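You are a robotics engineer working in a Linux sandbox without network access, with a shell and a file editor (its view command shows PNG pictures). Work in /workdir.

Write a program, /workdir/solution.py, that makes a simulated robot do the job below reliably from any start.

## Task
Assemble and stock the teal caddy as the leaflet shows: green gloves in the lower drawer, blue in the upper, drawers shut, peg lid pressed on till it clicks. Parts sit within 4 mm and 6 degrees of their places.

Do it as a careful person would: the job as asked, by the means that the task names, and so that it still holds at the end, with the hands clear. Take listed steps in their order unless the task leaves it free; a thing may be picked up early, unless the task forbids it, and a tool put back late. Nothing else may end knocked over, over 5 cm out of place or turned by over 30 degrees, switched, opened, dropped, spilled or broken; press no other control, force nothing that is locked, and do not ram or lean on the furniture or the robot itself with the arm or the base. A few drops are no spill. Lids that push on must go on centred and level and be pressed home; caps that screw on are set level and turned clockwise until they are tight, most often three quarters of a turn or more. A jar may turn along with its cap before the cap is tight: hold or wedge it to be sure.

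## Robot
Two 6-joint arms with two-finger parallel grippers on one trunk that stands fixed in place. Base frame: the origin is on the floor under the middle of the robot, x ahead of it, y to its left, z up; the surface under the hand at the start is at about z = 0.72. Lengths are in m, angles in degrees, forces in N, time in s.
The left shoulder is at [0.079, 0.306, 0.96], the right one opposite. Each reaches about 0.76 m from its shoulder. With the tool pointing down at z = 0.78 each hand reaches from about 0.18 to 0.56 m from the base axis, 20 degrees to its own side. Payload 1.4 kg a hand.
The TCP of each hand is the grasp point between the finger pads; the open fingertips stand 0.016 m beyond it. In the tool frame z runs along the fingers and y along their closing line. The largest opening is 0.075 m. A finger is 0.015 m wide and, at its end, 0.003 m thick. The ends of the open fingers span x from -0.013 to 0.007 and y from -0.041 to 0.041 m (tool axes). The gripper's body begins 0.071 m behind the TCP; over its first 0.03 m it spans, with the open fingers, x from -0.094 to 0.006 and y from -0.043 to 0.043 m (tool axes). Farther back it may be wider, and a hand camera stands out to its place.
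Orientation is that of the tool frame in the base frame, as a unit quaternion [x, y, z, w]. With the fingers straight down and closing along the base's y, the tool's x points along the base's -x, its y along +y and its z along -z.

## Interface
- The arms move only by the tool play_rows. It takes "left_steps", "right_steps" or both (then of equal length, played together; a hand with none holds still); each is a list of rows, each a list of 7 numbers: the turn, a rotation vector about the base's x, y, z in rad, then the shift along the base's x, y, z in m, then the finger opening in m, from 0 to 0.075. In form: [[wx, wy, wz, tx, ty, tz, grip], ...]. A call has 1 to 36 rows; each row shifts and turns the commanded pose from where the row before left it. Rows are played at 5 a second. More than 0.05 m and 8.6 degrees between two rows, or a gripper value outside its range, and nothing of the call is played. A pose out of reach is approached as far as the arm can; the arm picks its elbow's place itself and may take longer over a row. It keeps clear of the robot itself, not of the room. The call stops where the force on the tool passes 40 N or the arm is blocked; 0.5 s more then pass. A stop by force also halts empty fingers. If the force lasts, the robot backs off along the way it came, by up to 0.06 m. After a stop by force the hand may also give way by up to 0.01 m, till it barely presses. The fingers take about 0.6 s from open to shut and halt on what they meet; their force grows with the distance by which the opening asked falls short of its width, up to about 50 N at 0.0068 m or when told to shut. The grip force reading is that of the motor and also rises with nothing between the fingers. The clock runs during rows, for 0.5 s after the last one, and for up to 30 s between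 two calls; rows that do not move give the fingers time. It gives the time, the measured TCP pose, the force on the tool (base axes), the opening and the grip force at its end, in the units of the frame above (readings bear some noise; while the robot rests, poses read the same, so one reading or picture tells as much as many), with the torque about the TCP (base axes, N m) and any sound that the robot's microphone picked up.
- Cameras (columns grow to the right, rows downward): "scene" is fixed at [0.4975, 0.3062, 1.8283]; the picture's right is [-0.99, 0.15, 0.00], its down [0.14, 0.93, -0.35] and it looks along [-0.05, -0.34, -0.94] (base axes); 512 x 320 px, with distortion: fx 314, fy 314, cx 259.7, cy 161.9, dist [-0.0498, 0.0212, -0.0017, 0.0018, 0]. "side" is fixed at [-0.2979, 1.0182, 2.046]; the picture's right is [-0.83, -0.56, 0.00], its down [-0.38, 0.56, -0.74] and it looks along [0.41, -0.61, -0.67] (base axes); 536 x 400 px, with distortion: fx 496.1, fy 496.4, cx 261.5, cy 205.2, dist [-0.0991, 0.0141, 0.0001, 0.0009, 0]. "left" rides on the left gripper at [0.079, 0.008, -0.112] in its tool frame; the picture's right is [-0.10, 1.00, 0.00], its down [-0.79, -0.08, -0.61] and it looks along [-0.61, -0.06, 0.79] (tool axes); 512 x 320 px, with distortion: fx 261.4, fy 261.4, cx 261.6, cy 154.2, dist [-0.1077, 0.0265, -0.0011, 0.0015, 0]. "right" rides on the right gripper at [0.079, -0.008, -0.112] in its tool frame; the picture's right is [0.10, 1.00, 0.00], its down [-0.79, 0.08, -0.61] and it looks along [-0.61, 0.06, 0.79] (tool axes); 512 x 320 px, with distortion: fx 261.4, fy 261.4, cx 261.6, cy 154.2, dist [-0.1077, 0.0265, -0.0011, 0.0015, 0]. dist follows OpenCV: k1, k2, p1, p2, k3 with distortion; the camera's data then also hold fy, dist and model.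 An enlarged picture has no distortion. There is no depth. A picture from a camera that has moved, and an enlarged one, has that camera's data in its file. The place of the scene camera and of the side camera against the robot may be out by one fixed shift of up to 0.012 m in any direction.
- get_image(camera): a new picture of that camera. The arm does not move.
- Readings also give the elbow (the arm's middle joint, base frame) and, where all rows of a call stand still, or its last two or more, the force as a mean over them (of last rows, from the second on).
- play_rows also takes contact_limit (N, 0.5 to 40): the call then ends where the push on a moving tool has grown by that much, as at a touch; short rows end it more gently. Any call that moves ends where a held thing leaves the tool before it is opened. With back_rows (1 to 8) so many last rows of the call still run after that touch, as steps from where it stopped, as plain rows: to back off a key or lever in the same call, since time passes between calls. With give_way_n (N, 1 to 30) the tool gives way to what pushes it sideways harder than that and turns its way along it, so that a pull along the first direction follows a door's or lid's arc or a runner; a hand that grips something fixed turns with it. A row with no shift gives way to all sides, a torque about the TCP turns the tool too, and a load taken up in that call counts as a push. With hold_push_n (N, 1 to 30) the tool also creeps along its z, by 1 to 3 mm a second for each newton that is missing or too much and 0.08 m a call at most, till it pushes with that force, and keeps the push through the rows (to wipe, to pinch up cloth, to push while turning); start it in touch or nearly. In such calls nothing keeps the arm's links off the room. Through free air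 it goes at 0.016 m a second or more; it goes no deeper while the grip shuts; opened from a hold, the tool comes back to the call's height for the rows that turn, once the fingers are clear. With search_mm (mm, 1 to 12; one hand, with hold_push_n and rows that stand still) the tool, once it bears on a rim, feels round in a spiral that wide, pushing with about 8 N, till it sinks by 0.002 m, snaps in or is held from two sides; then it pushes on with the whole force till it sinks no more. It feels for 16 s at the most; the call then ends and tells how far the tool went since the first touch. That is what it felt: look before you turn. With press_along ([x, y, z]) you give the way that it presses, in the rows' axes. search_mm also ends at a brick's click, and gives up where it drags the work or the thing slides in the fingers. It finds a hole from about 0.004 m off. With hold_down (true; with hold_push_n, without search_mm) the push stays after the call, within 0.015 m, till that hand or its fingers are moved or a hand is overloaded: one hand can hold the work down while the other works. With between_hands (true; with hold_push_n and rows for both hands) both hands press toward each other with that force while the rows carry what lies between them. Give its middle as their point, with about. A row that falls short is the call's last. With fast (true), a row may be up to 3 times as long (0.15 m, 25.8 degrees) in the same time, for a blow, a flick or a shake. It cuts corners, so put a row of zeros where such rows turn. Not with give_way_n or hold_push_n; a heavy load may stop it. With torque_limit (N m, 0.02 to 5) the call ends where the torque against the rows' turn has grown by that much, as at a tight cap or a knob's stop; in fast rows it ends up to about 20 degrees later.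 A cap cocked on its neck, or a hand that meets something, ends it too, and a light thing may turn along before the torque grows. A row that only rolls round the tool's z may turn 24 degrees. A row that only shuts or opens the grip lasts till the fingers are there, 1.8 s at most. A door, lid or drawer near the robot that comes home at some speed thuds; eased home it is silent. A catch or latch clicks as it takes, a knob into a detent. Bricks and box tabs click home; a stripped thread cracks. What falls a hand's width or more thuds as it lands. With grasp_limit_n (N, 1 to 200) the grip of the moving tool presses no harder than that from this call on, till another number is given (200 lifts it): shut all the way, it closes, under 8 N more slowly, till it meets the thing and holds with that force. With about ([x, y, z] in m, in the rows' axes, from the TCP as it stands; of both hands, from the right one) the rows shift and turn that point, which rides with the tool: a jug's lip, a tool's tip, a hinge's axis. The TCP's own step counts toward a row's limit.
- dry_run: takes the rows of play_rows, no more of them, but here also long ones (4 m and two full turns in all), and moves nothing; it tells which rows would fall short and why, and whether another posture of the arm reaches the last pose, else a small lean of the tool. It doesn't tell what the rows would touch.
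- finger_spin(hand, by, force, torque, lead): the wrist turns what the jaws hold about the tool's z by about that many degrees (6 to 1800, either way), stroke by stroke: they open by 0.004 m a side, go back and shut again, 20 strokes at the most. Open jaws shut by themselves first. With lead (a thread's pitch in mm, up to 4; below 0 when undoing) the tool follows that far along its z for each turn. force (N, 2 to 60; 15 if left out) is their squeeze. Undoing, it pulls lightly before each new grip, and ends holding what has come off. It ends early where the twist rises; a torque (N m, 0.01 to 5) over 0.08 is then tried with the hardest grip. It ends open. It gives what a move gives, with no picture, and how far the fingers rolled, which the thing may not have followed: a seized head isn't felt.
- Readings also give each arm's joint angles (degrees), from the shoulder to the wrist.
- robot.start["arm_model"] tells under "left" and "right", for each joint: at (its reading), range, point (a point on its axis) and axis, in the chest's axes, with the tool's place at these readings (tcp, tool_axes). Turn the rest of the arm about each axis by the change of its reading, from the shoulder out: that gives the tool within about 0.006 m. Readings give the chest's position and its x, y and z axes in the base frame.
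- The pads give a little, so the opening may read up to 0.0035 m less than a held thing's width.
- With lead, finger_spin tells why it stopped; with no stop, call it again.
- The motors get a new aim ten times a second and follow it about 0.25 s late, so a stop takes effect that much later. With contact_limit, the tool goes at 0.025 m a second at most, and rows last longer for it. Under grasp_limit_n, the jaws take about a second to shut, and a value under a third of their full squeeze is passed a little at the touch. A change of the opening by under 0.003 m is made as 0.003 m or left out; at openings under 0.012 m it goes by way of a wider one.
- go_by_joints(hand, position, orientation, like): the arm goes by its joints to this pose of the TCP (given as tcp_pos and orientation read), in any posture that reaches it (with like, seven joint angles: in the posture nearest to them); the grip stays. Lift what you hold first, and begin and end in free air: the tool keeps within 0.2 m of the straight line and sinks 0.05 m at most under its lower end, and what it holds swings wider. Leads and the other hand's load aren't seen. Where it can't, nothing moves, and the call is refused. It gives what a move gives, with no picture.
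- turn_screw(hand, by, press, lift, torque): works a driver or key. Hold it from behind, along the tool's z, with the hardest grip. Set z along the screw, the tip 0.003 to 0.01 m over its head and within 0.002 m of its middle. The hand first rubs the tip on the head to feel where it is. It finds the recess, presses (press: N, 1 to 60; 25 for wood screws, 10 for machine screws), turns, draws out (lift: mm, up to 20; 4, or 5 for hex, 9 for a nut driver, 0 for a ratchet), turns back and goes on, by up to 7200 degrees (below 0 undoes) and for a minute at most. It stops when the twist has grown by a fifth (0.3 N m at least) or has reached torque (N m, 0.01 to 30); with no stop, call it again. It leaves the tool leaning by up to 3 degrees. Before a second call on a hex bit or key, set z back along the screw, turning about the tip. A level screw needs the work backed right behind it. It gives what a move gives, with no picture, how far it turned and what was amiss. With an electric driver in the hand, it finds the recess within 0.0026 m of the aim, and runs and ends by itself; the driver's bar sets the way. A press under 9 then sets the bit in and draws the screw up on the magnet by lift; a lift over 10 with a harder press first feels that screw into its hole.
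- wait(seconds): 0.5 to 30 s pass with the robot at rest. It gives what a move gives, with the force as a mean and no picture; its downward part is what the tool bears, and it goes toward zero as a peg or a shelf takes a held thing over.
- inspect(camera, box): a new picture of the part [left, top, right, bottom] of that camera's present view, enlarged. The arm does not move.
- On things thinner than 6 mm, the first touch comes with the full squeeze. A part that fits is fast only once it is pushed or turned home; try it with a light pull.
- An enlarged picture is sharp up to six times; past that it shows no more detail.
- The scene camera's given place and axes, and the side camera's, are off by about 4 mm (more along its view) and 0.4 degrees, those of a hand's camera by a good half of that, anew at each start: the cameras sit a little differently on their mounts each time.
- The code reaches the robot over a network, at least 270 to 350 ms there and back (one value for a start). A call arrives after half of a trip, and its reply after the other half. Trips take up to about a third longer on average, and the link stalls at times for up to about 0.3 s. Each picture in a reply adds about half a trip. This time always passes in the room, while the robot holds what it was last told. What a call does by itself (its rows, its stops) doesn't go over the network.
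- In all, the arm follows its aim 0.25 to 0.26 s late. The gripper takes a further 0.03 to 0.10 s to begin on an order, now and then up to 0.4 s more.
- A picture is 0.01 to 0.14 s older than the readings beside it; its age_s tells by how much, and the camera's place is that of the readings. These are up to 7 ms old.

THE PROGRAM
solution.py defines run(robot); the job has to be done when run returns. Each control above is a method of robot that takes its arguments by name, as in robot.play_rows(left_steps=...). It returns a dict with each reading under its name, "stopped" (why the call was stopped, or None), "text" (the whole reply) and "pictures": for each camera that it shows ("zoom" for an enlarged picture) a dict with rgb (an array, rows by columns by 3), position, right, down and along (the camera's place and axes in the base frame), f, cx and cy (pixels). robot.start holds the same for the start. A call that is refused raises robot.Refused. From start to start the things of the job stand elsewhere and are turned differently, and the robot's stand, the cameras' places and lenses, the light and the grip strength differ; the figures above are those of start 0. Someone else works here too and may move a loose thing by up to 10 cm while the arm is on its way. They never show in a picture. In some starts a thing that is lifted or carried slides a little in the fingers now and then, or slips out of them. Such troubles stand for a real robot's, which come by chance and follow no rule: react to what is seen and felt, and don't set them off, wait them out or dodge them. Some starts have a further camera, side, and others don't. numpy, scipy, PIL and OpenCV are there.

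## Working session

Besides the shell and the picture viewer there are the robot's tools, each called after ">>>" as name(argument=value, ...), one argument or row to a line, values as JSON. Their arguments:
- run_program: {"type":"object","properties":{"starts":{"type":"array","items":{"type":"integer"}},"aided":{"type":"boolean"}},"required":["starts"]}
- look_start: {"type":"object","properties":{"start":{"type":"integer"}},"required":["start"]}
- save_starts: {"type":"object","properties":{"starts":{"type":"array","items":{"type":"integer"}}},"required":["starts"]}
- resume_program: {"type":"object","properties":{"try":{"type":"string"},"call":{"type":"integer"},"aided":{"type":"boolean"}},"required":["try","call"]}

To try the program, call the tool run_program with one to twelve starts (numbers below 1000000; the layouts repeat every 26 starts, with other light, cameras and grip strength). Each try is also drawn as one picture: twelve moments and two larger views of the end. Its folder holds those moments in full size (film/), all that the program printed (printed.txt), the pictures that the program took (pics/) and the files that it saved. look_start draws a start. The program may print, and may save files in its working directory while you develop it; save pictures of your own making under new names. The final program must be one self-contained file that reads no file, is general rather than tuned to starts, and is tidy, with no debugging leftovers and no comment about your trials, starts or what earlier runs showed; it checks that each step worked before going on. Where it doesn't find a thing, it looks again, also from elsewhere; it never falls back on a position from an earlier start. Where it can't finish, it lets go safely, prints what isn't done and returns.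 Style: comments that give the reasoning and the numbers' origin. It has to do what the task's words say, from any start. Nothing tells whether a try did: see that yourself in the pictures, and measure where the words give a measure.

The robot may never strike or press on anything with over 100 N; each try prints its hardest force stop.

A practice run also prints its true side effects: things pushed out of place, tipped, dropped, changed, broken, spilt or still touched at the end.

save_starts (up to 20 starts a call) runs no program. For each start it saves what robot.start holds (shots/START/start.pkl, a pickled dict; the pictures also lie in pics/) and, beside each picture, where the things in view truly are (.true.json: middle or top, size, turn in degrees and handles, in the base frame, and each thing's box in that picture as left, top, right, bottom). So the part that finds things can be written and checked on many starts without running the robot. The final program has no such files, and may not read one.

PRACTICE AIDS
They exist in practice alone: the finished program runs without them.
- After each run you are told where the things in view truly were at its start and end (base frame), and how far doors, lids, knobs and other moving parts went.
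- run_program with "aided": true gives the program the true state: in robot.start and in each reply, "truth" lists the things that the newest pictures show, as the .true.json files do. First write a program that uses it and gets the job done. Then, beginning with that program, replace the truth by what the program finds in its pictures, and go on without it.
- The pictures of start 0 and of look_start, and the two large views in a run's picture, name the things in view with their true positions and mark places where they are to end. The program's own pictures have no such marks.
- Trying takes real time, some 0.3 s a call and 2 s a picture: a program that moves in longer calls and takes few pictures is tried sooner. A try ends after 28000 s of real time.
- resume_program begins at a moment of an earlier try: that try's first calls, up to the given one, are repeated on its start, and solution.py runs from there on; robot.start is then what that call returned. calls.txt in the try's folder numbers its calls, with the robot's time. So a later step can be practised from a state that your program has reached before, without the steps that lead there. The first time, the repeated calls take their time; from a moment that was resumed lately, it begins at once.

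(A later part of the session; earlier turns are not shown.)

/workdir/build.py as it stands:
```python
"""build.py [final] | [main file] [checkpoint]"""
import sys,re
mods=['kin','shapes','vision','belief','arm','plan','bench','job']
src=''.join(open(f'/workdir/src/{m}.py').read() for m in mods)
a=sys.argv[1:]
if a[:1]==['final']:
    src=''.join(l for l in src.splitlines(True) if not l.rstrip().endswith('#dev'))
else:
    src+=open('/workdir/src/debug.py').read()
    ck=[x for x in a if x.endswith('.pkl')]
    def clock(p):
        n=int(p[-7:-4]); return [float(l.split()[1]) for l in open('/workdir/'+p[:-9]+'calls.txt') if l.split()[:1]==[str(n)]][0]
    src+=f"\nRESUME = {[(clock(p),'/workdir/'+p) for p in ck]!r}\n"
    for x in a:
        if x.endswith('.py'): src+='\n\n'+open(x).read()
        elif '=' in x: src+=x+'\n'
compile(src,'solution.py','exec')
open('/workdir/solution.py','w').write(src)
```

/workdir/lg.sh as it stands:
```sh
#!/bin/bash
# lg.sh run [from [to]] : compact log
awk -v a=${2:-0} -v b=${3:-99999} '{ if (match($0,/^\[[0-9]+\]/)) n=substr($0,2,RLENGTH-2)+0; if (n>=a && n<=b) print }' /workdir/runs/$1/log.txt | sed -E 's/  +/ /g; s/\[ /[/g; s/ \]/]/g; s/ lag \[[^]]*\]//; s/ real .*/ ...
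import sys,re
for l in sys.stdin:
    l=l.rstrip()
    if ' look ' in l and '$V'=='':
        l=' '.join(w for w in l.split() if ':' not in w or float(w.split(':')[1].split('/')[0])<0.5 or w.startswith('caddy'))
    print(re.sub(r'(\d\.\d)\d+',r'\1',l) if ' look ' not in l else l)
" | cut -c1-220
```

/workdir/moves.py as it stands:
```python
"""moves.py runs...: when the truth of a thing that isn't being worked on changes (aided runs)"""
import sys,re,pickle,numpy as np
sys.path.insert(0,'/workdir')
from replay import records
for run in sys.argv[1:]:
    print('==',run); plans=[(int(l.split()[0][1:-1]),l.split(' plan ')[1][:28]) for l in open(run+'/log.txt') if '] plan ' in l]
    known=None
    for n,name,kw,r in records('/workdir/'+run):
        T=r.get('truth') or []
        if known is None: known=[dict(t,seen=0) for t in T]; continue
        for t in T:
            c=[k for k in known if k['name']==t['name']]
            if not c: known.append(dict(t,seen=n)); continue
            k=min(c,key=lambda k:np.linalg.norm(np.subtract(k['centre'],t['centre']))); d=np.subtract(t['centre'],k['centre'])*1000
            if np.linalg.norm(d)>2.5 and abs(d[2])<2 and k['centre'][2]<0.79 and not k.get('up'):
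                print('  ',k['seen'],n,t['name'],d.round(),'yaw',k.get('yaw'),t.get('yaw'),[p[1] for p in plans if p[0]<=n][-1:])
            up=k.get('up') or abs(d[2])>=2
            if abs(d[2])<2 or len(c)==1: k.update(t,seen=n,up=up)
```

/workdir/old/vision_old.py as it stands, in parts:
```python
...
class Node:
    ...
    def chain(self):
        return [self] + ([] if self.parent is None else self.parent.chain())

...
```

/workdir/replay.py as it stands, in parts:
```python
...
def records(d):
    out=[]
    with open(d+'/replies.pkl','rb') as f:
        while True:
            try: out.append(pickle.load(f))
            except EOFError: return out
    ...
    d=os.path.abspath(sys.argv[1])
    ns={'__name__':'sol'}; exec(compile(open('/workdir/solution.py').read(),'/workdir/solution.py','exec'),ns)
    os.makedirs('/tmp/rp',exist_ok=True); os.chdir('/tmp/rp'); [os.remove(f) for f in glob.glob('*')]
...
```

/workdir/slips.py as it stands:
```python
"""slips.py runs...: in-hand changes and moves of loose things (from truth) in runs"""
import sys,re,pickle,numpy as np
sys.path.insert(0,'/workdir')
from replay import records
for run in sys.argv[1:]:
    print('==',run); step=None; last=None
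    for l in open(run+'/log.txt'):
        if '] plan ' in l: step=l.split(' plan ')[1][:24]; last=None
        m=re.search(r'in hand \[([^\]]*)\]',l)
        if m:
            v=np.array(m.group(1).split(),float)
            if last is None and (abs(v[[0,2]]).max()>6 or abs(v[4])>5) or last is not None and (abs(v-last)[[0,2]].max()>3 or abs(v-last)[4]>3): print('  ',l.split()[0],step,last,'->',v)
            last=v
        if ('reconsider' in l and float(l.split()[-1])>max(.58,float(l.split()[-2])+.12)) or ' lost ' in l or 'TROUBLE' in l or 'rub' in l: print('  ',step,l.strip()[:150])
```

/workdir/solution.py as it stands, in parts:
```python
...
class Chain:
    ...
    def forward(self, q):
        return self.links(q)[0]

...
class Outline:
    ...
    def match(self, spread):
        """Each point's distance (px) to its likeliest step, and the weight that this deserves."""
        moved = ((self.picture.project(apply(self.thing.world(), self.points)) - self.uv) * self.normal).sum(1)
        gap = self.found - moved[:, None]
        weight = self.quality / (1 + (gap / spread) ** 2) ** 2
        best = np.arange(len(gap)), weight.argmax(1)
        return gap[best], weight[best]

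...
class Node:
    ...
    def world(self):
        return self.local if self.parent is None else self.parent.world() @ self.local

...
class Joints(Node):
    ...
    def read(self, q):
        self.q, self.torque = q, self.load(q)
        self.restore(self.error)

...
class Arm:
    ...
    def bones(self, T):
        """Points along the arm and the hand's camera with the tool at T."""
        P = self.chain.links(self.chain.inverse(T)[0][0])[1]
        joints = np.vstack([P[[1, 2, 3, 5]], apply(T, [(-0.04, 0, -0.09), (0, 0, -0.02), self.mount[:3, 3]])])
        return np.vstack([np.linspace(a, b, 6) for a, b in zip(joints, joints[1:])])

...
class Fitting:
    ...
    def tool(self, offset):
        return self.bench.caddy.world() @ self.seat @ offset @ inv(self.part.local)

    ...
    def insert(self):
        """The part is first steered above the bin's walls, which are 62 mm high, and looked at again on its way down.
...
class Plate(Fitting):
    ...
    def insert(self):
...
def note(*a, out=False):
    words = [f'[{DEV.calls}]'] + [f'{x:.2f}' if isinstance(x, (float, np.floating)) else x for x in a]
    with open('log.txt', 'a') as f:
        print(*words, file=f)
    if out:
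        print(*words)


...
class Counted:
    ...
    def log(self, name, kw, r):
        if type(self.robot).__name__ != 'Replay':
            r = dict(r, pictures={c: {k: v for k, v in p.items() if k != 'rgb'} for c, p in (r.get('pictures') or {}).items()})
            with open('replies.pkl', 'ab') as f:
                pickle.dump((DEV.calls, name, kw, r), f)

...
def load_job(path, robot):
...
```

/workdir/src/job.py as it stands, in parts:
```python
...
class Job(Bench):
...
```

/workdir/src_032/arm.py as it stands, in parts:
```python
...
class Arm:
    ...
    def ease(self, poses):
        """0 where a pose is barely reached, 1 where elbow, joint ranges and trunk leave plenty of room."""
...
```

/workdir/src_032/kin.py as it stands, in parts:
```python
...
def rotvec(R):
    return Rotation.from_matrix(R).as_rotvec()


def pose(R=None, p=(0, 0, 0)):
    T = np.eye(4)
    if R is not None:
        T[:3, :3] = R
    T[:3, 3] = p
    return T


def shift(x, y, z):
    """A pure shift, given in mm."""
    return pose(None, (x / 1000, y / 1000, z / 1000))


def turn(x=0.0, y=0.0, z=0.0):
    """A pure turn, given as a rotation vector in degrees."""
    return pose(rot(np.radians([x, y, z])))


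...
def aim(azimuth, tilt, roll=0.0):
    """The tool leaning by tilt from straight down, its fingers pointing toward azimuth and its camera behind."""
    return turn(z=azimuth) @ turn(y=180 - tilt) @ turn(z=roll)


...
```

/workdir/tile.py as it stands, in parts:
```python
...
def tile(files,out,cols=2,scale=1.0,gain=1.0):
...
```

```bash
cd /workdir && cp -r src src_033; ./lg.sh 033_start215 95 215 | grep -v "route top" | cut -c1-190
```

```text
[95] l tcp [661.1 -8.7 820.1] F [1.6, -0.3, 0.3] op 20.7
[96] l tcp [661.3 -9.1 821.2] F [-1.1, 0.8, 0.3] op 2.7
[97] l tcp [652.1 -13.4 821.9] F [4.2, -3.4, 0.6] op 2.7
[98] l tcp [653.1 -11.0 821.1] F [1.9, -2.7, 0.4] op 2.7
[99] l tcp [654.0 -8.5 821.9] F [5.1, -4.7, 0.0] op 2.7
[100] l tcp [653.4 -8.8 820.6] F [-6.2, 4.2, -1.0] op 2.7
[101] look left caddy:0.82/201
[101] caddy [-1.2 -1.8 -0.2 -0.0 -0. -0.0] guess [0.0 -0.0 -0.4 0.0 0.0 -0.3] [(648, -36, 777, -90.0, 0)]
[102] l tcp [632.3 -8. 821.3] F [3.0, -1.4, 0.6] op 2.7
[103] l tcp [632.2 -7.5 820.8] F [3.2, -2.0, -0.2] op 2.7
[104] l tcp [631.5 -7.1 820.5] F [3.3, -1.2, -0.1] op 2.7
[105] l tcp [631.0 -8. 820.5] F [0.9, -0.8, 0.1] op 2.7
[106] look left caddy:0.83/202
[106] caddy [-0.6 -0.4 0.1 0. -0. -0.4] guess [0.7 -0.6 1.3 -0.0 -0.1 -0.0] [(626, -33, 777, -90.0, 0)]
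[107] l tcp [631.3 -7.8 820.5] F [0.3, 0.2, 0.0] op 12.8
[108] l tcp [630.2 -8.2 853.9] F [-2.6, 1.3, -1.2] op 12.8
[109] look left caddy:0.93/225
[109] slid [-0.5 -0.6 0.1 -0.0 0.0 -0.6] [(626, -33, 776, -90.0, 0)]
[109] plan the back divider right 1.1 turn 0.0 last 0.0 at [5. 0. 42.] azimuth 0 tilt 50
[110] l tcp [200.2 448.7 957.3] F [-0.1, 0.7, 0.0] op 12.8
[111] l tcp [200.2 448.7 957.3] F [0.3, 0.9, -0.2] op 12.8
[111] NO WATCHER
[112] r tcp [515.5 -108.8 812.] F [-0.4, 0.3, 0.2] op 21.9
[113] look right caddy:0.85/214
[114] r tcp [513.2 -113.0 786.3] F [-0.6, -0.6, 0.8] op 21.9
[115] look right caddy:0.84/204 brown:0.42/39
[116] r tcp [512.5 -114.2 765.1] F [-0.8, -0.7, 0.5] op 21.9
[117] r tcp [516.3 -110.4 767.3] F [0.2, 0.8, -0.7] op 21.9
[118] r tcp [513.6 -114.0 764.9] F [3.0, 1.1, -0.7] op 21.9
[119] r tcp [515.4 -111.1 766.6] F [-0.7, -0.8, 0.0] op 21.9
[120] r tcp [515.1 -110.3 766.7] F [1.2, 0.0, -0.1] op 3.1
[121] r tcp [663.6 -85.5 848.1] F [-0.6, 0.1, 0.9] op 3.1
[122] look right caddy:0.91/155
[122] at [-8.9 0.1 77.9 0.1 -0.0 0.5] in hand [1.0 0. -0.0 0. -0.0 0.] off [7 -2 -1] tilt 0
[123] r tcp [672.2 -86.6 826.8] F [-1.0, -1.2, 0.1] op 3.1
[124] look right caddy:0.83/178
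[124] at [-5.7 -0.9 57.3 -0.2 6.1 -0.3] in hand [1.0 0. -0.0 0. -0.0 0.] off [6 -2 -1] tilt 6
[125] r tcp [676.5 -86.2 818.9] F [3.0, 0.4, -0.8] op 3.1
[126] r tcp [675.7 -86.4 796.9] F [6.6, 3.6, -1.2] op 3.1
[127] look right caddy:0.94/280
[127] at [1.1 -0.5 25.2 -0.0 0.9 -0.4] in hand [1.0 0. -0.0 0. -0.0 0.] off [5 -1 -1] tilt 1
[128] r tcp [675.3 -84. 770.0] F [-0.5, 0.4, 1.7] op 3.1
[129] look right caddy:0.87/186
[129] at [1.8 -0.1 0.1 -0.3 0.1 -0.0] in hand [1.0 0. -0.0 0. -0.0 0.] off [5 -1 -1] tilt 0
[130] r tcp [675.3 -84.3 769.0] F [-1.3, 0.3, -0.1] op 12.9
[131] r tcp [675.7 -83.8 799.2] F [-0.6, -1.1, -1.3] op 12.9
[132] look right caddy:0.97/281
[132] check the back divider [0.0 0.3 0.3 -0.1 -0.1 0.2] 0.6/8 off [3 0 -1] tilt 0
[133] r tcp [589.0 -210.8 898.8] F [1.5, -0.2, 0.7] op 12.9
[134] look right caddy:0.84/193 short:0.48/13
[134] check the back divider [0.3 0.2 0.6 -0.0 0.0 0.] 0.4/13 off [4 -1 0] tilt 0
[135] r tcp [555.8 -141.1 912.7] F [1.9, 0.7, 0.1] op 12.9
[136] look right caddy:0.87/242
[136] check the back divider [0.0 0.3 0.2 -0.1 -0.0 -0.] 0.6/11 off [4 0 -1] tilt 0
[136] TROUBLE the part is not seen in its place
[136] checkpoint trouble
[137] r tcp [556.4 -142.2 915.7] F [-0.4, -1.0, -0.5] op 20.1
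[138] r tcp [199.1 -450.0 964.0] F [0.5, -0.1, -1.0] op 20.1
[144] left short 0.5 3.8
[144] left short 0.5 2.1
[144] left short 0.2 1.4
[144] left short 0.5 3.8
[144] left short 0.5 2.1
[144] left short 0.2 1.4
[144] found short 0.5 [660.4 -192.5] 0.0
[144] left short 0.5 2.1
[144] plan the back divider right 0.7 turn 0.0 last 0.0 at [-5. 0. 42.] azimuth 0 tilt 45
[145] l tcp [540.5 127.2 1003.4] F [-1.0, 1.4, 0.4] op 12.8
[146] look left caddy:0.77/160
[146] watch 0.2 0.2 [541.2 128.6 1003.0]
[147] r tcp [505.8 -69.1 810.6] F [-1.2, -0.3, 0.7] op 23.0
[148] look right caddy:0.91/229
[149] r tcp [503.4 -70.7 787.6] F [0.2, -0.1, 1.0] op 23.0
[150] look right caddy:0.87/220
[151] r tcp [503.5 -70.4 765.9] F [0.7, 0.1, 1.1] op 23.0
[152] r tcp [504. -69.9 766.1] F [-0.4, -1.2, 0.8] op 3.1
[153] r tcp [654.6 -84.7 847.2] F [-3.3, -2.0, -0.2] op 3.1
[155] look right caddy:0.91/392 short:0.17/19
[155] at [-8.5 1.6 78.2 0.2 0.5 0.2] in hand [-0.4 0.0 0.4 -0.0 0.7 0.0] off [6 -2 0] tilt 0
[156] r tcp [662.2 -85.9 827.9] F [1.7, 1.1, 0.5] op 3.1
[158] look right caddy:0.87/377 short:0.33/28
[158] at [-5.5 -0.1 58.3 0.0 6.0 -0.2] in hand [-0.1 0.0 0.4 -0.0 0.6 0.0] off [6 -1 -1] tilt 6
[159] r tcp [665.8 -87.0 821.0] F [-6.6, -2.7, 0.2] op 3.1
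[160] r tcp [664.1 -84.7 815.2] F [-1.4, 0.3, 5.4] op 3.1
[162] look right caddy:0.89/505 short:0.41/22
[162] at [1.0 -0.7 46.5 0.0 -0.2 -0.5] in hand [-0.3 0.0 0.5 -0.0 0.5 0.0] off [6 0 0] tilt 1
[162] rub 1.5
[163] r tcp [666.2 -84.0 816.1] F [-5.8, -1.6, 5.5] op 3.1
[165] look right caddy:0.89/514 short:0.41/21
[165] at [1.3 0.6 46.7 -0.2 -1.0 -0.4] in hand [-0.2 0.0 0.5 -0.0 0.6 0.1] off [6 -1 0] tilt 1
[165] rub 2.5
[166] r tcp [667.3 -83.0 815.6] F [-11.0, -3.5, 4.6] op 3.1
[168] look right caddy:0.88/510 short:0.41/23
[168] at [1.3 2.5 46.4 -0.0 -0.5 -0.0] in hand [-0.2 0.0 0.7 -0.0 0.9 0.1] off [7 -1 -1] tilt 1
[168] rub 3.5
[169] r tcp [668.1 -81.8 816.6] F [0.5, 1.1, 4.7] op 3.1
[171] look right caddy:0.87/506 short:0.43/23
[171] at [1.2 3.4 46.5 0.0 -0.5 0.1] in hand [-0.2 -0. 0.4 -0.0 0.9 0.1] off [6 -1 -1] tilt 1
[172] r tcp [666.2 -84.0 832.2] F [1.7, 1.7, -0.2] op 3.1
[173] r tcp [663.9 -84.7 827.9] F [1.3, 0.8, -0.1] op 3.1
[175] look right caddy:0.83/395 short:0.24/29
[175] at [-7.6 0.6 57.1 0.1 5.8 0.1] in hand [0.1 0.0 0.6 -0.0 1.0 0.1] off [6 -1 0] tilt 5
[176] r tcp [669.3 -85.5 818.2] F [5.8, 3.2, -0.3] op 3.1
[177] r tcp [668.7 -85.4 814.2] F [-2.3, 0.7, 7.1] op 3.1
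[179] look right caddy:0.86/507 short:0.34/23
[179] at [0.8 -0.9 46.1 -0.5 0.1 -0.8] in hand [-0.3 0.0 0.8 -0.0 1.1 0.1] off [6 -1 -1] tilt 1
[179] rub 1.5
[180] r tcp [669.5 -83.9 815.9] F [0.0, 1.0, 6.6] op 3.1
[182] look right caddy:0.87/498 short:0.37/23
[182] at [0.9 -0.2 46.3 -0.4 -0.1 -0.2] in hand [-0.4 0.0 0.5 -0.0 1.2 0.1] off [6 -1 -1] tilt 1
[182] rub 2.5
[183] r tcp [671.6 -82.7 815.7] F [-5.0, -1.7, 5.9] op 3.1
[185] look right caddy:0.88/510 short:0.39/23
[185] at [1.0 1.9 46.4 0.0 -0.4 -0.7] in hand [-0.4 0.0 0.7 -0.0 1.4 0.1] off [6 -1 -1] tilt 1
[185] rub 3.5
[186] r tcp [673.1 -81.7 815.2] F [-5.3, -1.7, 6.3] op 3.1
[188] look right caddy:0.84/499 short:0.42/23
[188] at [1.0 2.8 46.1 -0.1 0.0 -0.1] in hand [-0.4 0. 0.6 -0.0 1.6 0.1] off [6 -1 -1] tilt 1
[189] r tcp [671.9 -85.6 824.9] F [2.3, 0.8, -0.3] op 3.1
[190] r tcp [668.5 -85.6 827.0] F [7.3, 2.8, 0.2] op 3.1
[192] look right caddy:0.83/389 short:0.20/29
[192] at [-8.0 -1.3 55.9 0.2 6.1 -0.1] in hand [-0.1 0.0 0.4 -0.0 1.7 0.1] off [7 -1 0] tilt 6
[193] r tcp [667.3 -86.4 827.1] F [1.2, 0.5, -0.5] op 3.1
[195] look right caddy:0.85/387 short:0.21/29
[195] at [-9.4 -2.0 57.3 0.0 6.3 -0.0] in hand [-0.2 0.0 0.3 -0.0 1.6 0.1] off [6 -2 0] tilt 6
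[196] r tcp [667.5 -85.0 825.3] F [-6.4, -3.4, 0.1] op 3.1
[198] look right caddy:0.82/410 short:0.18/30
[198] at [-8.8 -2.3 56.5 0.0 5.8 -0.2] in hand [-0.5 0.0 0.2 -0.0 1.6 0.0] off [6 0 0] tilt 5
[199] r tcp [668.1 -87.1 826.2] F [5.8, 1.0, 0.5] op 3.1
[201] look right caddy:0.85/394 short:0.22/31
[201] at [-8.8 -2.2 55.8 0.0 6.5 0.1] in hand [-0.4 0.0 0.5 -0.0 1.7 0.0] off [6 -2 0] tilt 6
[202] r tcp [675.0 -85.5 818.1] F [-7.4, -3.1, 0.0] op 3.1
[203] r tcp [674.7 -86.2 815.4] F [2.6, 2.9, 5.6] op 3.1
[205] look right caddy:0.87/486 short:0.42/25
[205] at [1.1 -1.2 46.1 -0.6 -0.1 -0.5] in hand [-0.4 0.0 0.6 -0.1 1.5 0.0] off [6 -1 -1] tilt 1
[205] rub 1.5
[206] r tcp [675.1 -84.1 814.9] F [-8.6, -3.8, 6.2] op 3.1
[208] look right caddy:0.87/480 short:0.40/27
[208] at [0.9 -0.4 46.2 -0.6 0.1 -0.2] in hand [-0.4 0.0 0.5 -0.1 1.7 0.1] off [6 -1 -1] tilt 1
[208] rub 2.5
[209] r tcp [676.2 -84.1 815.6] F [-4.3, -1.6, 5.4] op 3.1
[211] look right caddy:0.89/492 short:0.40/26
[211] at [0.9 0.3 46.4 -0.1 -0.1 -0.0] in hand [-0.4 0.0 0.7 -0.1 2. 0.1] off [7 -2 -1] tilt 1
[211] rub 3.5
[212] r tcp [677.8 -83.4 815.5] F [-6.1, -1.7, 6.0] op 3.1
[214] look right caddy:0.90/494 short:0.36/26
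[214] at [1.0 0.9 46.5 -0.0 -0.4 0.0] in hand [-0.3 0.0 0.7 -0.1 2.1 0.1] off [6 -1 -1] tilt 1
[215] r tcp [676.2 -84.5 825.7] F [-2.3, -2.0, -2.6] op 3.1
```

```bash
cd /workdir && python3 moves.py runs/033_* 2>&1 | grep -v "teal caddy" | cut -c1-150; python3 slips.py runs/033_* 2>&1 | grep -v "back divider right" | cut -c1-190
```

```text
== runs/033_start208
   283 284 plaster tape roll [  8. -97.   0.] yaw -90.0 -91.0 ['the blue gloves left 0.61 tu']
== runs/033_start209
   465 466 pink lotion bottle [45. 52.  0.] yaw -90.0 -87.0 ['the pink bottle right 1.29 t']
== runs/033_start210
   298 299 plaster tape roll [ 51. -43.   0.] yaw -90.0 -89.0 ['the blue gloves right 0.69 t']
== runs/033_start211
   181 182 white drawer [-30.   3.   0.] yaw -90.0 -90.0 ['the lower drawer left 1.25 t']
   235 236 white drawer [ 6. -1.  0.] yaw -90.0 -90.0 ['the green gloves left -0.79 ']
   334 335 peg lid [-1.  3.  1.] yaw -90.0 -90.0 ['the peg lid right 1.31 turn ']
== runs/033_start212
== runs/033_start213
   154 155 white drawer [-20.  -8.   0.] yaw -90.0 -89.0 ['the lower drawer left 0.78 t']
== runs/033_start214
== runs/033_start215
   152 615 short divider [2. 2. 0.] yaw -90.0 -90.0 ['the back divider right 0.41 ']
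== runs/033_start216
== runs/033_start217
   237 238 white drawer [-78.  -2.   0.] yaw -90.0 -90.0 ['the upper drawer left 1.18 t']
== runs/033_start218
   308 309 plaster tape roll [-10.  90.   0.] yaw -90.0 -92.0 ['the tape roll left 1.21 turn']
== runs/033_start219
== runs/033_start208
   the blue gloves left 0.6 [285] TROUBLE the tape is not where it was
   the blue gloves left 0.6 [293] lost tape 0.01 5.97
== runs/033_start209
   [235] the upper drawer left 1. None -> [-0.06 -0.03  3.69 -0.26  6.79 -0.37]
   the pink bottle right 1. [467] TROUBLE the right arm was stopped: stopped in row 9 (right hand): the held thing left the tool; the commanded pose is now the measured one
== runs/033_start210
   the blue gloves right 0. [300] TROUBLE the tape is not where it was
   the blue gloves right 0. [306] lost tape 0.01 11.78
   the pink bottle right 1. [528]   reconsider pink 0.49 0.64
== runs/033_start211
   the lower drawer left 1. [183] TROUBLE the drawer is not where it was
   the upper drawer left 1. [251] TROUBLE the drawer is not where it was
   the upper drawer left 1. [261] lost drawer 0.53 15.63
   the pink bottle right 1. [514]   reconsider pink 0.48 0.61
== runs/033_start212
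== runs/033_start213
   the lower drawer left 0. [156] TROUBLE the left arm was stopped: stopped in row 7 (left hand): the held thing left the tool; the commanded pose is now the measured one
   [487] the pink bottle right 1. [-2.96 -0.03  2.34  0.07  1.41 -0.1 ] -> [ 0.93 -0.05  4.46  0.06  1.53 -0.09]
== runs/033_start214
   the pink bottle right 1. [538]   reconsider pink 0.49 0.63
== runs/033_start215
== runs/033_start216
== runs/033_start217
   the upper drawer left 1. [239] TROUBLE the drawer is not where it was
   the upper drawer left 1. [249] lost drawer 0.31 16.90
   the yellow tub right 1.3 [442] TROUBLE the right arm was stopped: row 2 (row 2: the arm would meet the other arm; short by 0.003 m and 0.0 degrees)
   the yellow tub right 1.3 [446] TROUBLE the left arm was stopped: stopped in row 2 (left hand): the arm was blocked (arm near the other arm); the commanded pose is now the meas
== runs/033_start218
   the tape roll left 1.21  [310] TROUBLE the tape is not where it was
   the tape roll left 1.21  [320] lost tape 0.01 14.80
== runs/033_start219
```

```bash
cd /workdir && ./lg.sh 033_start217 425 470 | cut -c1-250; echo; ./lg.sh 033_start211 228 262 | cut -c1-170; grep -h "^\[[0-9]*\] watch\|NO WATCHER" runs/03[123]_*/log.txt | awk '{print ($2=="NO")?"none":sprintf("%.1f",$3)}' | sort | uniq -c
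```

```text
[425] r tcp [380.6 -277.2 820.2] F [-1.9, 0.5, 1.1] op 57.3
[426] look right caddy:0.87/65
[427] r tcp [379.9 -277.1 797.2] F [0.7, 1.1, 1.1] op 57.3
[428] r tcp [378.7 -276.5 796.7] F [-1.1, -0.9, -0.2] op 37.8
[428] route top 900.9 ease 0.7
[429] r tcp [542.4 -78.3 881.1] F [0.6, -0.3, -1.0] op 37.8
[431] look right caddy:0.79/296 drawer:0.48/47
[431] at [-3.1 1.4 81.2 0.3 -0.0 -0.2] in hand [-0.8 0.0 -1.6 -0.1 -1.1 0.0] off [-11 -6 -1] tilt 1
[432] r tcp [546.5 -81.0 864.9] F [-6.8, -2.7, -1.5] op 37.8
[434] look right caddy:0.80/313 drawer:0.49/52
[434] at [0.1 1.1 66.8 -0.8 0.5 0.0] in hand [-1.9 0.0 -1.5 -0.1 -0.0 0.0] off [-11 -7 0] tilt 1
[435] r tcp [546.3 -79.1 849.2] F [6.0, 3.3, -0.8] op 37.8
[437] look right caddy:0.80/354
[437] at [-0.3 2.0 48.4 0.2 0.1 0.1] in hand [-1.3 0.0 -1.4 -0.0 -0.4 0.] off [-11 -6 1] tilt 1
[438] r tcp [545.6 -79.4 813.4] F [-2.2, -0.1, 0.1] op 37.8
[440] look right caddy:0.83/431
[440] at [1.5 0.8 14.4 0.2 -0.8 -0.1] in hand [-0.9 0.0 -0.8 -0.0 -1.0 -0.] off [-11 -7 0] tilt 0
[441] r tcp [545.7 -79.8 813.9] F [0.3, -0.6, -0.4] op 37.8 right hand out of reach, approached as far as the arm can: row 2 (row 2: the arm would meet the other arm; short by 0.0 m and 0.0 degrees)
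[442] r tcp [545.7 -79.8 813.9] F [-0.3, 0.6, -0.4] op 37.8
[442] TROUBLE the right arm was stopped: row 2 (row 2: the arm would meet the other arm; short by 0.0 m and 0.0 degrees)
[442] checkpoint trouble
[443] l tcp [260.9 -36.0 1026.9] F [-0.2, 0.1, 0.5] op 62.7
[444] r tcp [545.7 -79.8 813.9] F [-0.2, 0.6, 0.1] op 37.8
[444] route top 1026.9 ease 1.0
[445] l tcp [260.8 -35.9 1027.] F [-0.2, 0.3, -0.4] op 62.7 stopped in row 2 (left hand): the arm was blocked (arm near the other arm); the commanded pose is now the measured one
[446] l tcp [260.8 -35.9 1027.] F [0.6, 0.0, -0.2] op 62.7
[446] TROUBLE the left arm was stopped: stopped in row 2 (left hand): the arm was blocked (arm near the other arm); the commanded pose is now the measured one
[446] checkpoint trouble
[447] l tcp [260.8 -35.9 1027.] F [0.6, 0.2, 0.4] op 69.8
[448] r tcp [545. -79.8 813.9] F [-0.1, -0.4, -0.6] op 37.8
[449] l tcp [260.8 -35.9 1027.] F [0.3, 0.0, -0.5] op 69.8 left hand out of reach, approached as far as the arm can: row 1 (row 1: the arm would meet the other arm; short by 0.0 m and 0.0 degrees)
[450] l tcp [260.8 -35.9 1027.] F [1.0, -0.1, -0.2] op 69.8
[450] route top 1027.0 ease 1.0
[451] l tcp [199.3 451.0 960.1] F [0.4, 0.4, 0.1] op 69.8
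[452] r tcp [543.3 -80.4 834.9] F [-0.4, 0.5, -1.4] op 37.8
[452] route top 962.1 ease 0.7
[453] r tcp [197.5 -448.1 962.9] F [1.3, 0.0, 0.4] op 37.8
[459] plan the yellow tub right 1.2 turn 0.0 last 0.0 at [-0.3 -0.3 72.8] azimuth 40 tilt 24
[459] route top 1032.7 ease 1.0
[460] l tcp [261.5 15.7 1031.6] F [-0.5, 1.0, -0.9] op 69.8
[461] look left caddy:0.87/152
[461] watch 0.5 0.5 [259.7 16.9 1032.]
[461] route top 973.5 ease 0.7
[462] r tcp [546.3 -77.8 882.5] F [-3.3, -1.7, -0.6] op 37.8
[464] look right caddy:0.82/270 drawer:0.41/40
[464] at [0.0 2.4 84.2 -0.4 0.3 0.2] in hand [-0.6 0.0 -1.4 -0.0 0.8 0.0] off [-11 -6 1] tilt 1
[465] r tcp [546.0 -80.1 858.4] F [-1.6, -0.8, -0.2] op 37.8
[467] look right caddy:0.80/314 drawer:0.48/62
[467] at [-0.5 0.2 59.8 0.0 0.4 -0.2] in hand [-0.5 0. -0.9 -0.0 0.6 0.0] off [-11 -7 0] tilt 1
[468] r tcp [546.8 -80.9 863.9] F [3.2, 0.7, -0.2] op 37.8
[470] look right caddy:0.80/302 drawer:0.48/52
[470] at [1.3 -1.8 65.2 -0.2 -0.2 -0.1] in hand [-0.3 0.0 -1.6 -0.0 0.6 0.0] off [-11 -7 2] tilt 1

[228] l tcp [367.6 221.5 793.4] F [0.2, -1.2, 0.3] op 72.7
[229] look left caddy:0.85/118 drawer:0.35/37 long:0.48/10
[230] l tcp [367.0 223.6 768.1] F [0.0, -0.3, 2.0] op 72.7
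[231] look left caddy:0.82/105 drawer:0.48/38
[232] l tcp [368.8 220.8 746.3] F [-1.3, 0.7, 1.5] op 72.7
[233] l tcp [365.7 224.3 744.8] F [0.3, 0.2, -1.7] op 72.7
[234] l tcp [368.1 223.3 746.3] F [1.3, 0.5, -2.2] op 72.7
[235] l tcp [368.7 222.8 747.3] F [-0.2, 0.6, -0.1] op 54.5
[235] route top 877.0 ease 1.0
[236] l tcp [541.8 -21.2 835.5] F [-4.3, 4.2, 0.7] op 54.5
[237] look left caddy:0.84/185 drawer:0.23/24
[237] at [-0.4 1.7 81.7 0.0 0.2 -0.2] in hand [0.7 -0.0 0.7 0.1 -0.1 0.] off [-16 -3 0] tilt 1
[238] l tcp [540.9 -23.6 817.5] F [-1.4, 1.3, -0.2] op 54.5
[239] look left caddy:0.88/184 drawer:0.27/23
[239] at [-0.5 0.3 64.0 0.0 0.3 -0.2] in hand [0.6 -0.0 0.9 0.1 -0.0 0.0] off [-17 -4 -1] tilt 1
[240] l tcp [540.5 -23.8 812.8] F [-2.7, 2.0, 0.6] op 54.5
[241] look left caddy:0.89/187 drawer:0.15/20
[241] at [-0.6 -0.1 58.9 0. 0.0 0.0] in hand [0.3 -0.1 1.2 0.1 -0.1 0.] off [-16 -4 -1] tilt 1
[242] l tcp [541.5 -24.9 813.4] F [0.8, -0.2, 0.4] op 61.5
[243] l tcp [543.6 -26.6 848.9] F [-0.5, 0.0, -0.6] op 61.5
[244] look left caddy:0.86/194 drawer:0.22/25
[244] check the green gloves [-0.7 -0.0 -0.1 -0.1 -0.5 -0.0] 0.9/83 off [-17 -4 -1] tilt 0
[244] checkpoint the upper drawer
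[244] plan the upper drawer left 1.2 turn 0.0 last 0.0 at [-96. 0. 32.] azimuth 0 tilt 35
[244] route top 962.4 ease 1.0
[245] l tcp [199.4 449.6 961.1] F [0.4, 1.2, 0.5] op 61.5
[245] route top 959.2 ease 1.0
[246] r tcp [399.5 -200.7 907.5] F [-0.4, -0.4, 0.8] op 19.7
[247] look right caddy:0.87/197 drawer:0.31/23
[247] watch 0.9 0.9 [399.7 -200.4 908.2]
[247] route top 961.1 ease 1.0
[248] l tcp [513.4 219.5 804.6] F [-0.4, 0.7, 0.8] op 26.5
[249] reconsider drawer 0.4 0.4
[249] look left caddy:0.88/105 drawer:0.42/65
[250] l tcp [511.6 219.6 780.6] F [0.1, 1.0, 0.9] op 26.5
[251] reconsider drawer 0.3 0.3
[251] look left caddy:0.93/57 drawer:0.30/46
[251] TROUBLE the drawer is not where it was
[251] checkpoint trouble
[252] l tcp [512.2 220.3 780.7] F [-0.8, 0.6, 0.7] op 33.5
[253] r tcp [399.4 -200.5 906.9] F [1.0, 0.5, 0.3] op 26.7
[253] route top 960.0 ease 1.0
[254] l tcp [198.7 447.3 959.1] F [0.8, 0.7, 0.4] op 33.5
[254] route top 960.0 ease 1.0
[255] r tcp [196.9 -447.8 959.3] F [0.6, -1.1, 0.5] op 26.7
[261] lost drawer 0.5 15.6
[261] found drawer 0.8 [583.1 220.3] 0.0
[261] plan the upper drawer left 1.2 turn 0.0 last 0.0 at [-94. 0. 26.] azimuth 0 tilt 40
[261] route top 959.3 ease 1.0
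[262] r tcp [398.6 -200.5 907.4] F [0.1, 0.1, -0.1] op 26.7
      4 0.1
     30 0.2
     45 0.3
     56 0.4
     41 0.5
     43 0.6
     32 0.7
     33 0.8
     38 0.9
     43 1.0
      1 none
```

```bash
cd /workdir && grep -n "other arm" runs/03*/log.txt | grep TROUBLE | cut -c1-200; cat > /tmp/d2.py <<'E'
import sys,re,subprocess; sys.path.insert(0,'/workdir')
exec(open('/workdir/solution.py').read().replace("open('log.txt', 'a')","open('/tmp/log.txt','a')"))
for l in subprocess.getoutput("grep 'other arm' runs/03*/log.txt | grep TROUBLE").splitlines():
    d,n=re.match(r'(.*)/log.txt:\[(\d+)\]',l).groups()
    job=load_job(f'{d}/ck{int(n):03d}.pkl',None)
    B=[a.bones(a.tool.world()) for a in job.arms]
    R=[a.bones(a.chain.forward(a.joints.q)) for a in job.arms]
    for X in B,R:
        D=np.linalg.norm(X[0][:,None]-X[1],axis=2); i,j=np.unravel_index(D.argmin(),D.shape)
        print(d,n,'gap %.0f'%(1000*D.min()),'left bone',divmod(i,6),'right bone',divmod(j,6), job.berth)
E
python3 /tmp/d2.py
```

```text
runs/030_start132/log.txt:353:[272] TROUBLE the right arm was stopped: row 29 (row 29: the arm would meet the other arm; short by 0.021 m and 1.0 degrees)
runs/030_start132/log.txt:368:[285] TROUBLE the right arm was stopped: row 28 (row 28: the arm would meet the other arm; short by 0.003 m and 0.0 degrees)
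runs/030_start132/log.txt:383:[298] TROUBLE the right arm was stopped: row 29 (row 29: the arm would meet the other arm; short by 0.015 m and 1.0 degrees)
runs/030_start132/log.txt:398:[311] TROUBLE the right arm was stopped: row 29 (row 29: the arm would meet the other arm; short by 0.015 m and 1.0 degrees)
runs/030_start132/log.txt:413:[324] TROUBLE the right arm was stopped: row 29 (row 29: the arm would meet the other arm; short by 0.024 m and 2.0 degrees)
runs/030_start132/log.txt:428:[337] TROUBLE the right arm was stopped: row 29 (row 29: the arm would meet the other arm; short by 0.007 m and 1.0 degrees)
runs/031_start162/log.txt:642:[500] TROUBLE the right arm was stopped: row 10 (row 10: the arm would meet the other arm; short by 0.004 m and 0.0 degrees)
runs/031_start162/log.txt:671:[525] TROUBLE the right arm was stopped: row 3 (row 3: the arm would meet the other arm; short by 0.004 m and 0.0 degrees)
runs/031_start168/log.txt:115:[72] TROUBLE the right arm was stopped: row 10 (row 10: the arm would meet the other arm; short by 0.006 m and 0.0 degrees)
runs/032_start199/log.txt:712:[560] TROUBLE the right arm was stopped: row 3 (row 3: the arm would meet the other arm; short by 0.005 m and 0.0 degrees)
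runs/033_start217/log.txt:570:[442] TROUBLE the right arm was stopped: row 2 (row 2: the arm would meet the other arm; short by 0.003 m and 0.0 degrees)
runs/033_start217/log.txt:577:[446] TROUBLE the left arm was stopped: stopped in row 2 (left hand): the arm was blocked (arm near the other arm); the commanded pose is now the measured one
runs/030_start132 272 gap 149 left bone (np.int64(4), np.int64(5)) right bone (np.int64(2), np.int64(5)) 0.145
runs/030_start132 272 gap 147 left bone (np.int64(4), np.int64(5)) right bone (np.int64(2), np.int64(5)) 0.145
runs/030_start132 285 gap 151 left bone (np.int64(4), np.int64(5)) right bone (np.int64(2), np.int64(5)) 0.145
runs/030_start132 285 gap 149 left bone (np.int64(4), np.int64(5)) right bone (np.int64(2), np.int64(5)) 0.145
runs/030_start132 298 gap 147 left bone (np.int64(4), np.int64(5)) right bone (np.int64(2), np.int64(5)) 0.145
runs/030_start132 298 gap 144 left bone (np.int64(4), np.int64(5)) right bone (np.int64(2), np.int64(5)) 0.145
runs/030_start132 311 gap 148 left bone (np.int64(4), np.int64(5)) right bone (np.int64(2), np.int64(5)) 0.145
runs/030_start132 311 gap 146 left bone (np.int64(4), np.int64(5)) right bone (np.int64(2), np.int64(5)) 0.145
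runs/030_start132 324 gap 147 left bone (np.int64(4), np.int64(5)) right bone (np.int64(2), np.int64(5)) 0.145
runs/030_start132 324 gap 144 left bone (np.int64(4), np.int64(5)) right bone (np.int64(2), np.int64(5)) 0.145
runs/030_start132 337 gap 146 left bone (np.int64(4), np.int64(5)) right bone (np.int64(2), np.int64(5)) 0.145
runs/030_start132 337 gap 144 left bone (np.int64(4), np.int64(5)) right bone (np.int64(2), np.int64(5)) 0.145
runs/031_start162 500 gap 149 left bone (np.int64(3), np.int64(5)) right bone (np.int64(1), np.int64(3)) 0.15
runs/031_start162 500 gap 141 left bone (np.int64(3), np.int64(5)) right bone (np.int64(1), np.int64(3)) 0.15
runs/031_start162 525 gap 172 left bone (np.int64(3), np.int64(5)) right bone (np.int64(1), np.int64(1)) 0.18
runs/031_start162 525 gap 165 left bone (np.int64(3), np.int64(5)) right bone (np.int64(1), np.int64(2)) 0.18
runs/031_start168 72 gap 173 left bone (np.int64(4), np.int64(4)) right bone (np.int64(2), np.int64(3)) 0.15
runs/031_start168 72 gap 172 left bone (np.int64(4), np.int64(5)) right bone (np.int64(2), np.int64(4)) 0.15
runs/032_start199 560 gap 162 left bone (np.int64(3), np.int64(5)) right bone (np.int64(1), np.int64(1)) 0.16499999999999998
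runs/032_start199 560 gap 154 left bone (np.int64(4), np.int64(1)) right bone (np.int64(1), np.int64(2)) 0.16499999999999998
runs/033_start217 442 gap 172 left bone (np.int64(4), np.int64(2)) right bone (np.int64(1), np.int64(1)) 0.16499999999999998
runs/033_start217 442 gap 164 left bone (np.int64(4), np.int64(2)) right bone (np.int64(1), np.int64(1)) 0.16499999999999998
runs/033_start217 446 gap 171 left bone (np.int64(4), np.int64(2)) right bone (np.int64(1), np.int64(1)) 0.18499999999999997
runs/033_start217 446 gap 163 left bone (np.int64(4), np.int64(2)) right bone (np.int64(1), np.int64(1)) 0.18499999999999997
```

```bash
cd /workdir && ./lg.sh 033_start209 458 490 | cut -c1-200; ./lg.sh 033_start213 150 170 | cut -c1-200; python3 - <<'E'
import sys; sys.path.insert(0,'/workdir')
from replay import records
import numpy as np
for d,n in (('runs/033_start209',466),('runs/033_start213',155),('runs/032_start188',213),('runs/032_start192',36)):
    R=records(d)
    for r in R:
        if r[0]==n:
            rows=np.array(r[2].get('left_steps') or r[2].get('right_steps'))
            print(d, np.round(np.cumsum(rows[:,3:6],0)*1000)[:17].astype(int).tolist()); print(r[3]['text'][:400])
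E
```

```text
[458] l tcp [337.3 -73.5 937.8] F [0.6, -0.8, 0.2] op 16.2
[459] look left caddy:0.83/119
[459] watch 0.3 0.4 [335.3 -72.3 938.1]
[459] route top 959.5 ease 1.0
[460] r tcp [484.7 -435. 875.7] F [-0.1, -0.6, -0.1] op 39.6
[461] look right caddy:0.87/171 drawer:0.47/26 drawer:0.40/22 brown:0.46/20
[462] r tcp [480.9 -435.4 851.2] F [-0.3, 0.3, 0.7] op 39.6
[463] look right caddy:0.88/163 drawer:0.46/29 drawer:0.35/25
[464] r tcp [483.1 -431.2 829.4] F [0.5, -1.4, -0.3] op 39.6
[465] r tcp [482.5 -430.9 827.1] F [0.4, -0.3, -0.2] op 23.8
[465] route top 937.1 ease 1.0
[466] r tcp [555.1 -346.8 873.1] F [-0.9, 0.3, -0.4] op 0.0 stopped in row 9 (right hand): the held thing left the tool; the commanded pose is now the measured one
[467] r tcp [555.2 -347.3 873.3] F [0.3, -0.1, 0.2] op 0.0
[467] TROUBLE the right arm was stopped: stopped in row 9 (right hand): the held thing left the tool; the commanded pose is now the measured one
[467] checkpoint trouble
[468] l tcp [336.9 -72.6 938.2] F [-0.2, 0.0, 0.2] op 23.1
[469] r tcp [555.2 -347.3 873.3] F [0.4, 0.0, 0.3] op 0.0
[470] r tcp [555.2 -347.6 873.1] F [-0.2, -0.3, -0.1] op 20.1
[470] route top 960.0 ease 1.0
[471] l tcp [201.6 453.6 957.1] F [1.0, -0.6, 0.1] op 23.1
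[472] r tcp [555.3 -347.4 897.6] F [-1.2, -0.3, -1.3] op 20.1
[472] route top 960.0 ease 1.0
[473] r tcp [198.9 -449.0 960.0] F [1.5, -0.1, 0.6] op 20.1
[479] found pink 0.8 [526.8 -378.4] 0.0
[479] plan the pink bottle right 1.2 turn 0.0 last 0.0 at [0. 0. 106.] azimuth 20 tilt 55
[479] route top 1003.8 ease 1.0
[480] l tcp [294.1 -64.1 1007.5] F [-0.7, 0.7, -0.1] op 23.1
[481] look left caddy:0.83/132
[481] watch 0.4 0.4 [292.8 -63.3 1008.0]
[481] route top 960.0 ease 1.0
[482] r tcp [530.4 -378.1 875.1] F [-0.7, 0.0, -0.3] op 39.9
[483] look right caddy:0.95/99
[484] r tcp [524.9 -379.7 851.6] F [1.6, 0.5, 1.1] op 39.9
[485] look right caddy:0.95/113
[486] r tcp [527.9 -378.1 829.8] F [0.5, -0.6, -0.1] op 39.9
[487] r tcp [527.8 -378.2 828.0] F [-1.0, -0.4, 1.2] op 23.8
[487] route top 938.4 ease 1.0
[488] r tcp [616.6 -117.6 905.5] F [0.2, -1.0, -0.7] op 23.8
[490] look right caddy:0.80/60
[490] at [-6.2 -2.1 75.5 -0.0 0.8 0.0] in hand [-1.5 0.0 -1.9 -0.0 -1.0 0.1] off [3 5 2] tilt 2
[150] look left caddy:0.81/127
[151] l tcp [522.7 192.6 772.8] F [-4.7, 1.7, 0.5] op 27.2
[152] look left caddy:0.81/118
[153] l tcp [524.3 191.6 753.5] F [-1.8, 0.1, 1.1] op 27.2
[154] l tcp [524.8 191.3 753.7] F [0.5, 0.6, 1.2] op 9.2
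[154] route top 894.0 ease 1.0
[155] l tcp [505.9 165.3 869.9] F [0.7, 0.0, 0.1] op 0.0 stopped in row 7 (left hand): the held thing left the tool; the commanded pose is now the measured one
[156] l tcp [505.9 165.3 870.0] F [0.2, 0.5, -0.7] op 0.0
[156] TROUBLE the left arm was stopped: stopped in row 7 (left hand): the held thing left the tool; the commanded pose is now the measured one
[156] checkpoint trouble
[157] l tcp [505.9 165.3 870.0] F [-0.3, -0.2, 0.6] op 0.0
[158] l tcp [505.9 165.5 870.0] F [0.7, 0.1, -0.5] op 19.9
[159] r tcp [537.5 -231.5 890.2] F [-0.4, -0.4, 0.4] op 19.9
[160] l tcp [505.8 166.3 893.9] F [-2.1, 1.2, -1.0] op 19.9
[160] route top 962.9 ease 1.0
[161] l tcp [200.1 449.3 962.1] F [0.5, 0.7, 0.4] op 19.9
[161] route top 968.3 ease 0.9
[162] r tcp [200.4 -452.3 961.4] F [-0.3, 0.0, 0.4] op 19.9
[168] found drawer 0.8 [600.1 185.4] 1.2
[168] plan the lower drawer left 0.7 turn 0.0 last 0.0 at [-96. 0. 29.] azimuth 0 tilt 20
[168] route top 961.4 ease 1.0
[169] r tcp [388.8 -129.4 855.8] F [-0.3, -0.4, 0.6] op 19.9
[170] look right caddy:0.88/201
[170] watch 0.9 0.9 [388.8 -130.0 855.1]
[170] route top 962.2 ease 1.0
runs/033_start209 [[1, -1, 13], [1, 0, 24], [1, 0, 24], [24, 21, 27], [36, 34, 30], [47, 46, 33], [58, 60, 37], [69, 74, 41], [78, 89, 45], [88, 105, 49], [96, 122, 54], [105, 139, 58], [112, 157, 84], [118, 175, 106], [124, 195, 106], [129, 214, 109], [134, 235, 110]]
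clock: 1027.3
left_tcp_pos: [0.3344, -0.0747, 0.9389]
left_orientation: [0.099, 0.927, -0.042, 0.359]
left_ft_force: [1.1, -1.1, -0.8]
left_moment: [0.02, -0.02, 0.0]
left_opening: 0.0162
left_grasp_force: 0.0
left_joint angles: [61.1, 22.5, 0.0, 92.6, 33.6, 120.2, 40.3]
left_elbow: [0.1181, 0.1942, 1.2041]
right_tcp_pos: [0.5532, -0.3497, 0.873]
right_orientation: [-0.245, 0.868, 0.115, 0.416]
ri
runs/033_start213 [[3, -1, 17], [3, -1, 28], [3, -1, 28], [-3, -9, 54], [-8, -16, 81], [-14, -23, 107], [-19, -30, 133], [-32, -43, 133], [-43, -56, 136], [-67, -79, 138], [-92, -100, 140], [-118, -118, 142], [-144, -134, 143], [-170, -147, 144], [-197, -157, 144], [-205, -161, 140], [-205, -161, 140]]
clock: 364.1
left_tcp_pos: [0.5112, 0.1642, 0.8733]
left_orientation: [0.0, 0.982, 0.006, 0.186]
left_ft_force: [0.7, 0.0, 0.1]
left_moment: [-0.01, -0.01, 0.01]
left_opening: 0.0
left_grasp_force: 39.6
left_joint angles: [17.7, 37.6, 0.0, 78.9, 43.1, 97.0, 16.5]
left_elbow: [0.2321, 0.2449, 1.169]
right_tcp_pos: [0.5391, -0.229, 0.8948]
right_orientation: [-0.634, 0.673, 0.268, 0.272]
right_ft_fo
runs/032_start188 [[0, 0, 13], [0, 0, 26], [0, 0, 39], [0, 1, 51], [0, 1, 64], [0, 1, 77], [0, 1, 89], [0, 1, 102], [0, 1, 115], [0, 1, 127], [0, 1, 127], [-14, -11, 128], [-25, -24, 131], [-49, -45, 135], [-73, -65, 139], [-98, -82, 143], [-123, -97, 145]]
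clock: 473.7
left_tcp_pos: [0.5844, 0.0959, 0.8665]
left_orientation: [0.014, 0.934, 0.017, 0.357]
left_ft_force: [0.4, -0.3, 0.3]
left_moment: [0.01, 0.0, 0.0]
left_opening: 0.0
left_grasp_force: 43.7
left_joint angles: [25.2, 44.5, 0.0, 75.6, 21.5, 107.7, 17.3]
left_elbow: [0.245, 0.2131, 1.148]
right_tcp_pos: [0.4264, -0.1954, 0.8634]
right_orientation: [-0.568, 0.727, 0.182, 0.339]
right_ft_fo
runs/032_start192 [[2, 1, 15], [2, 0, 27], [2, 0, 38], [2, 0, 50], [2, 0, 50], [7, 4, 51], [13, 10, 49], [18, 15, 61], [21, 17, 87], [23, 19, 109], [26, 24, 109], [30, 29, 111], [33, 33, 114], [35, 38, 115], [37, 43, 116], [39, 48, 117], [40, 53, 113]]
clock: 108.3
left_tcp_pos: [0.4896, 0.0379, 0.9737]
left_orientation: [0.497, 0.842, -0.094, 0.189]
left_ft_force: [0.1, 0.6, -0.7]
left_moment: [-0.03, -0.02, 0.03]
left_opening: 0.075
left_grasp_force: 0.0
left_joint angles: [30.2, 44.3, 0.0, 45.1, 68.7, 79.2, -28.8]
left_elbow: [0.237, 0.1969, 1.1488]
right_tcp_pos: [0.5654, -0.167, 0.889]
right_orientation: [-0.407, 0.869, 0.113, 0.256]
right_
```

```bash
cd /workdir && cat > t/probe.py <<'E'
def run(robot):
    job = Job(robot)
    L, R = job.arms
    rng = np.random.default_rng(1)
    out = []
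    def rows(start, poses, grip):
        rs = []
        for T in poses:
            rs.append([*rotvec(T[:3, :3] @ start[:3, :3].T), *(T[:3, 3] - start[:3, 3]), grip]); start = T
        return np.array(rs).tolist()
    def probe(tag, still, A, mover, way, grips=(0.046, 0.02)):
        n = len(way)
        kw = {still.hand + '_steps': rows(still.chain.tool, [A] * n, grips[0]), mover.hand + '_steps': rows(mover.chain.tool, way, grips[1])}
        try:
            r = robot.dry_run(**kw)
        except robot.Refused as e:
            r = dict(text='REFUSED ' + str(e))
        out.append(dict(tag=tag, still=still.hand, A=A, way=way, r={k: v for k, v in r.items() if k != 'pictures'}))
        if len(out) < 4: print(tag, r)
    # handovers
    count = 0
    while count < 120:
        giver, taker = (L, R) if count % 2 else (R, L)
        tg, tt = rng.choice([0, 20, 40]), rng.choice([20, 35, 50, 65, 90])
        xg = rng.choice([15, 25, 50])
        G = shift(xg, 0, 23) @ turn(x=90) @ turn(z=180) @ shift(0, 0, 12) @ aim(0, tg)
        K = shift(-15, 0, 42) @ aim(0, tt)
        P = np.tile(np.eye(4), (3000, 1, 1))
        P[:, :3, :3] = Rotation.random(3000, random_state=rng.integers(1e6)).as_matrix()
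        P[:, :3, 3] = rng.uniform((0.33, -0.1, 0.92), (0.48, 0.1, 1.02), (3000, 3))
        e = np.min([giver.ease(P @ G), taker.ease(P @ K), taker.ease(P @ K @ shift(0, 0, -80))], 0)
        good = P[e > 0.5]
        if not len(good):
            continue
        gaps = [np.linalg.norm(giver.bones(p @ G)[:18, None] - taker.bones(p @ K)[:18], axis=2).min() for p in good[:20]]
        p = good[np.argmax(gaps)]
        probe(('hand', tg, tt, xg, (e > 0.5).mean()), giver, p @ G, taker, [p @ K @ shift(0, 0, -d) for d in range(80, -21, -4)])
        count += 1
    # general approaches
    count = 0
    while count < 300:
        still, mover = (L, R) if count % 2 else (R, L)
        A = pose(None, rng.uniform((0.25, -0.25, 0.85), (0.6, 0.25, 1.05))) @ aim(rng.uniform(-80, 80), rng.uniform(0, 60))
        B = pose(None, rng.uniform((0.35, -0.25, 0.8), (0.67, 0.25, 1.0))) @ aim(rng.uniform(-80, 80), rng.uniform(0, 60))
        way = [shift(0, mover.side * d, 0) @ B for d in range(280, -1, -8)]
        if still.ease([A])[0] < 0.2 or mover.ease(way).min() < 0.2:
            continue
        gap = lambda T: np.linalg.norm(still.bones(A)[:, None] - mover.bones(T), axis=2).min()
        if gap(way[0]) < 0.2 or gap(way[-1]) > 0.09:
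            continue
        probe(('general',), still, A, mover, way, (0.03, 0.03))
        count += 1
    pickle.dump(out, open('probe.pkl', 'wb'))
E
python3 build.py t/probe.py
```

```text
(no output)
```

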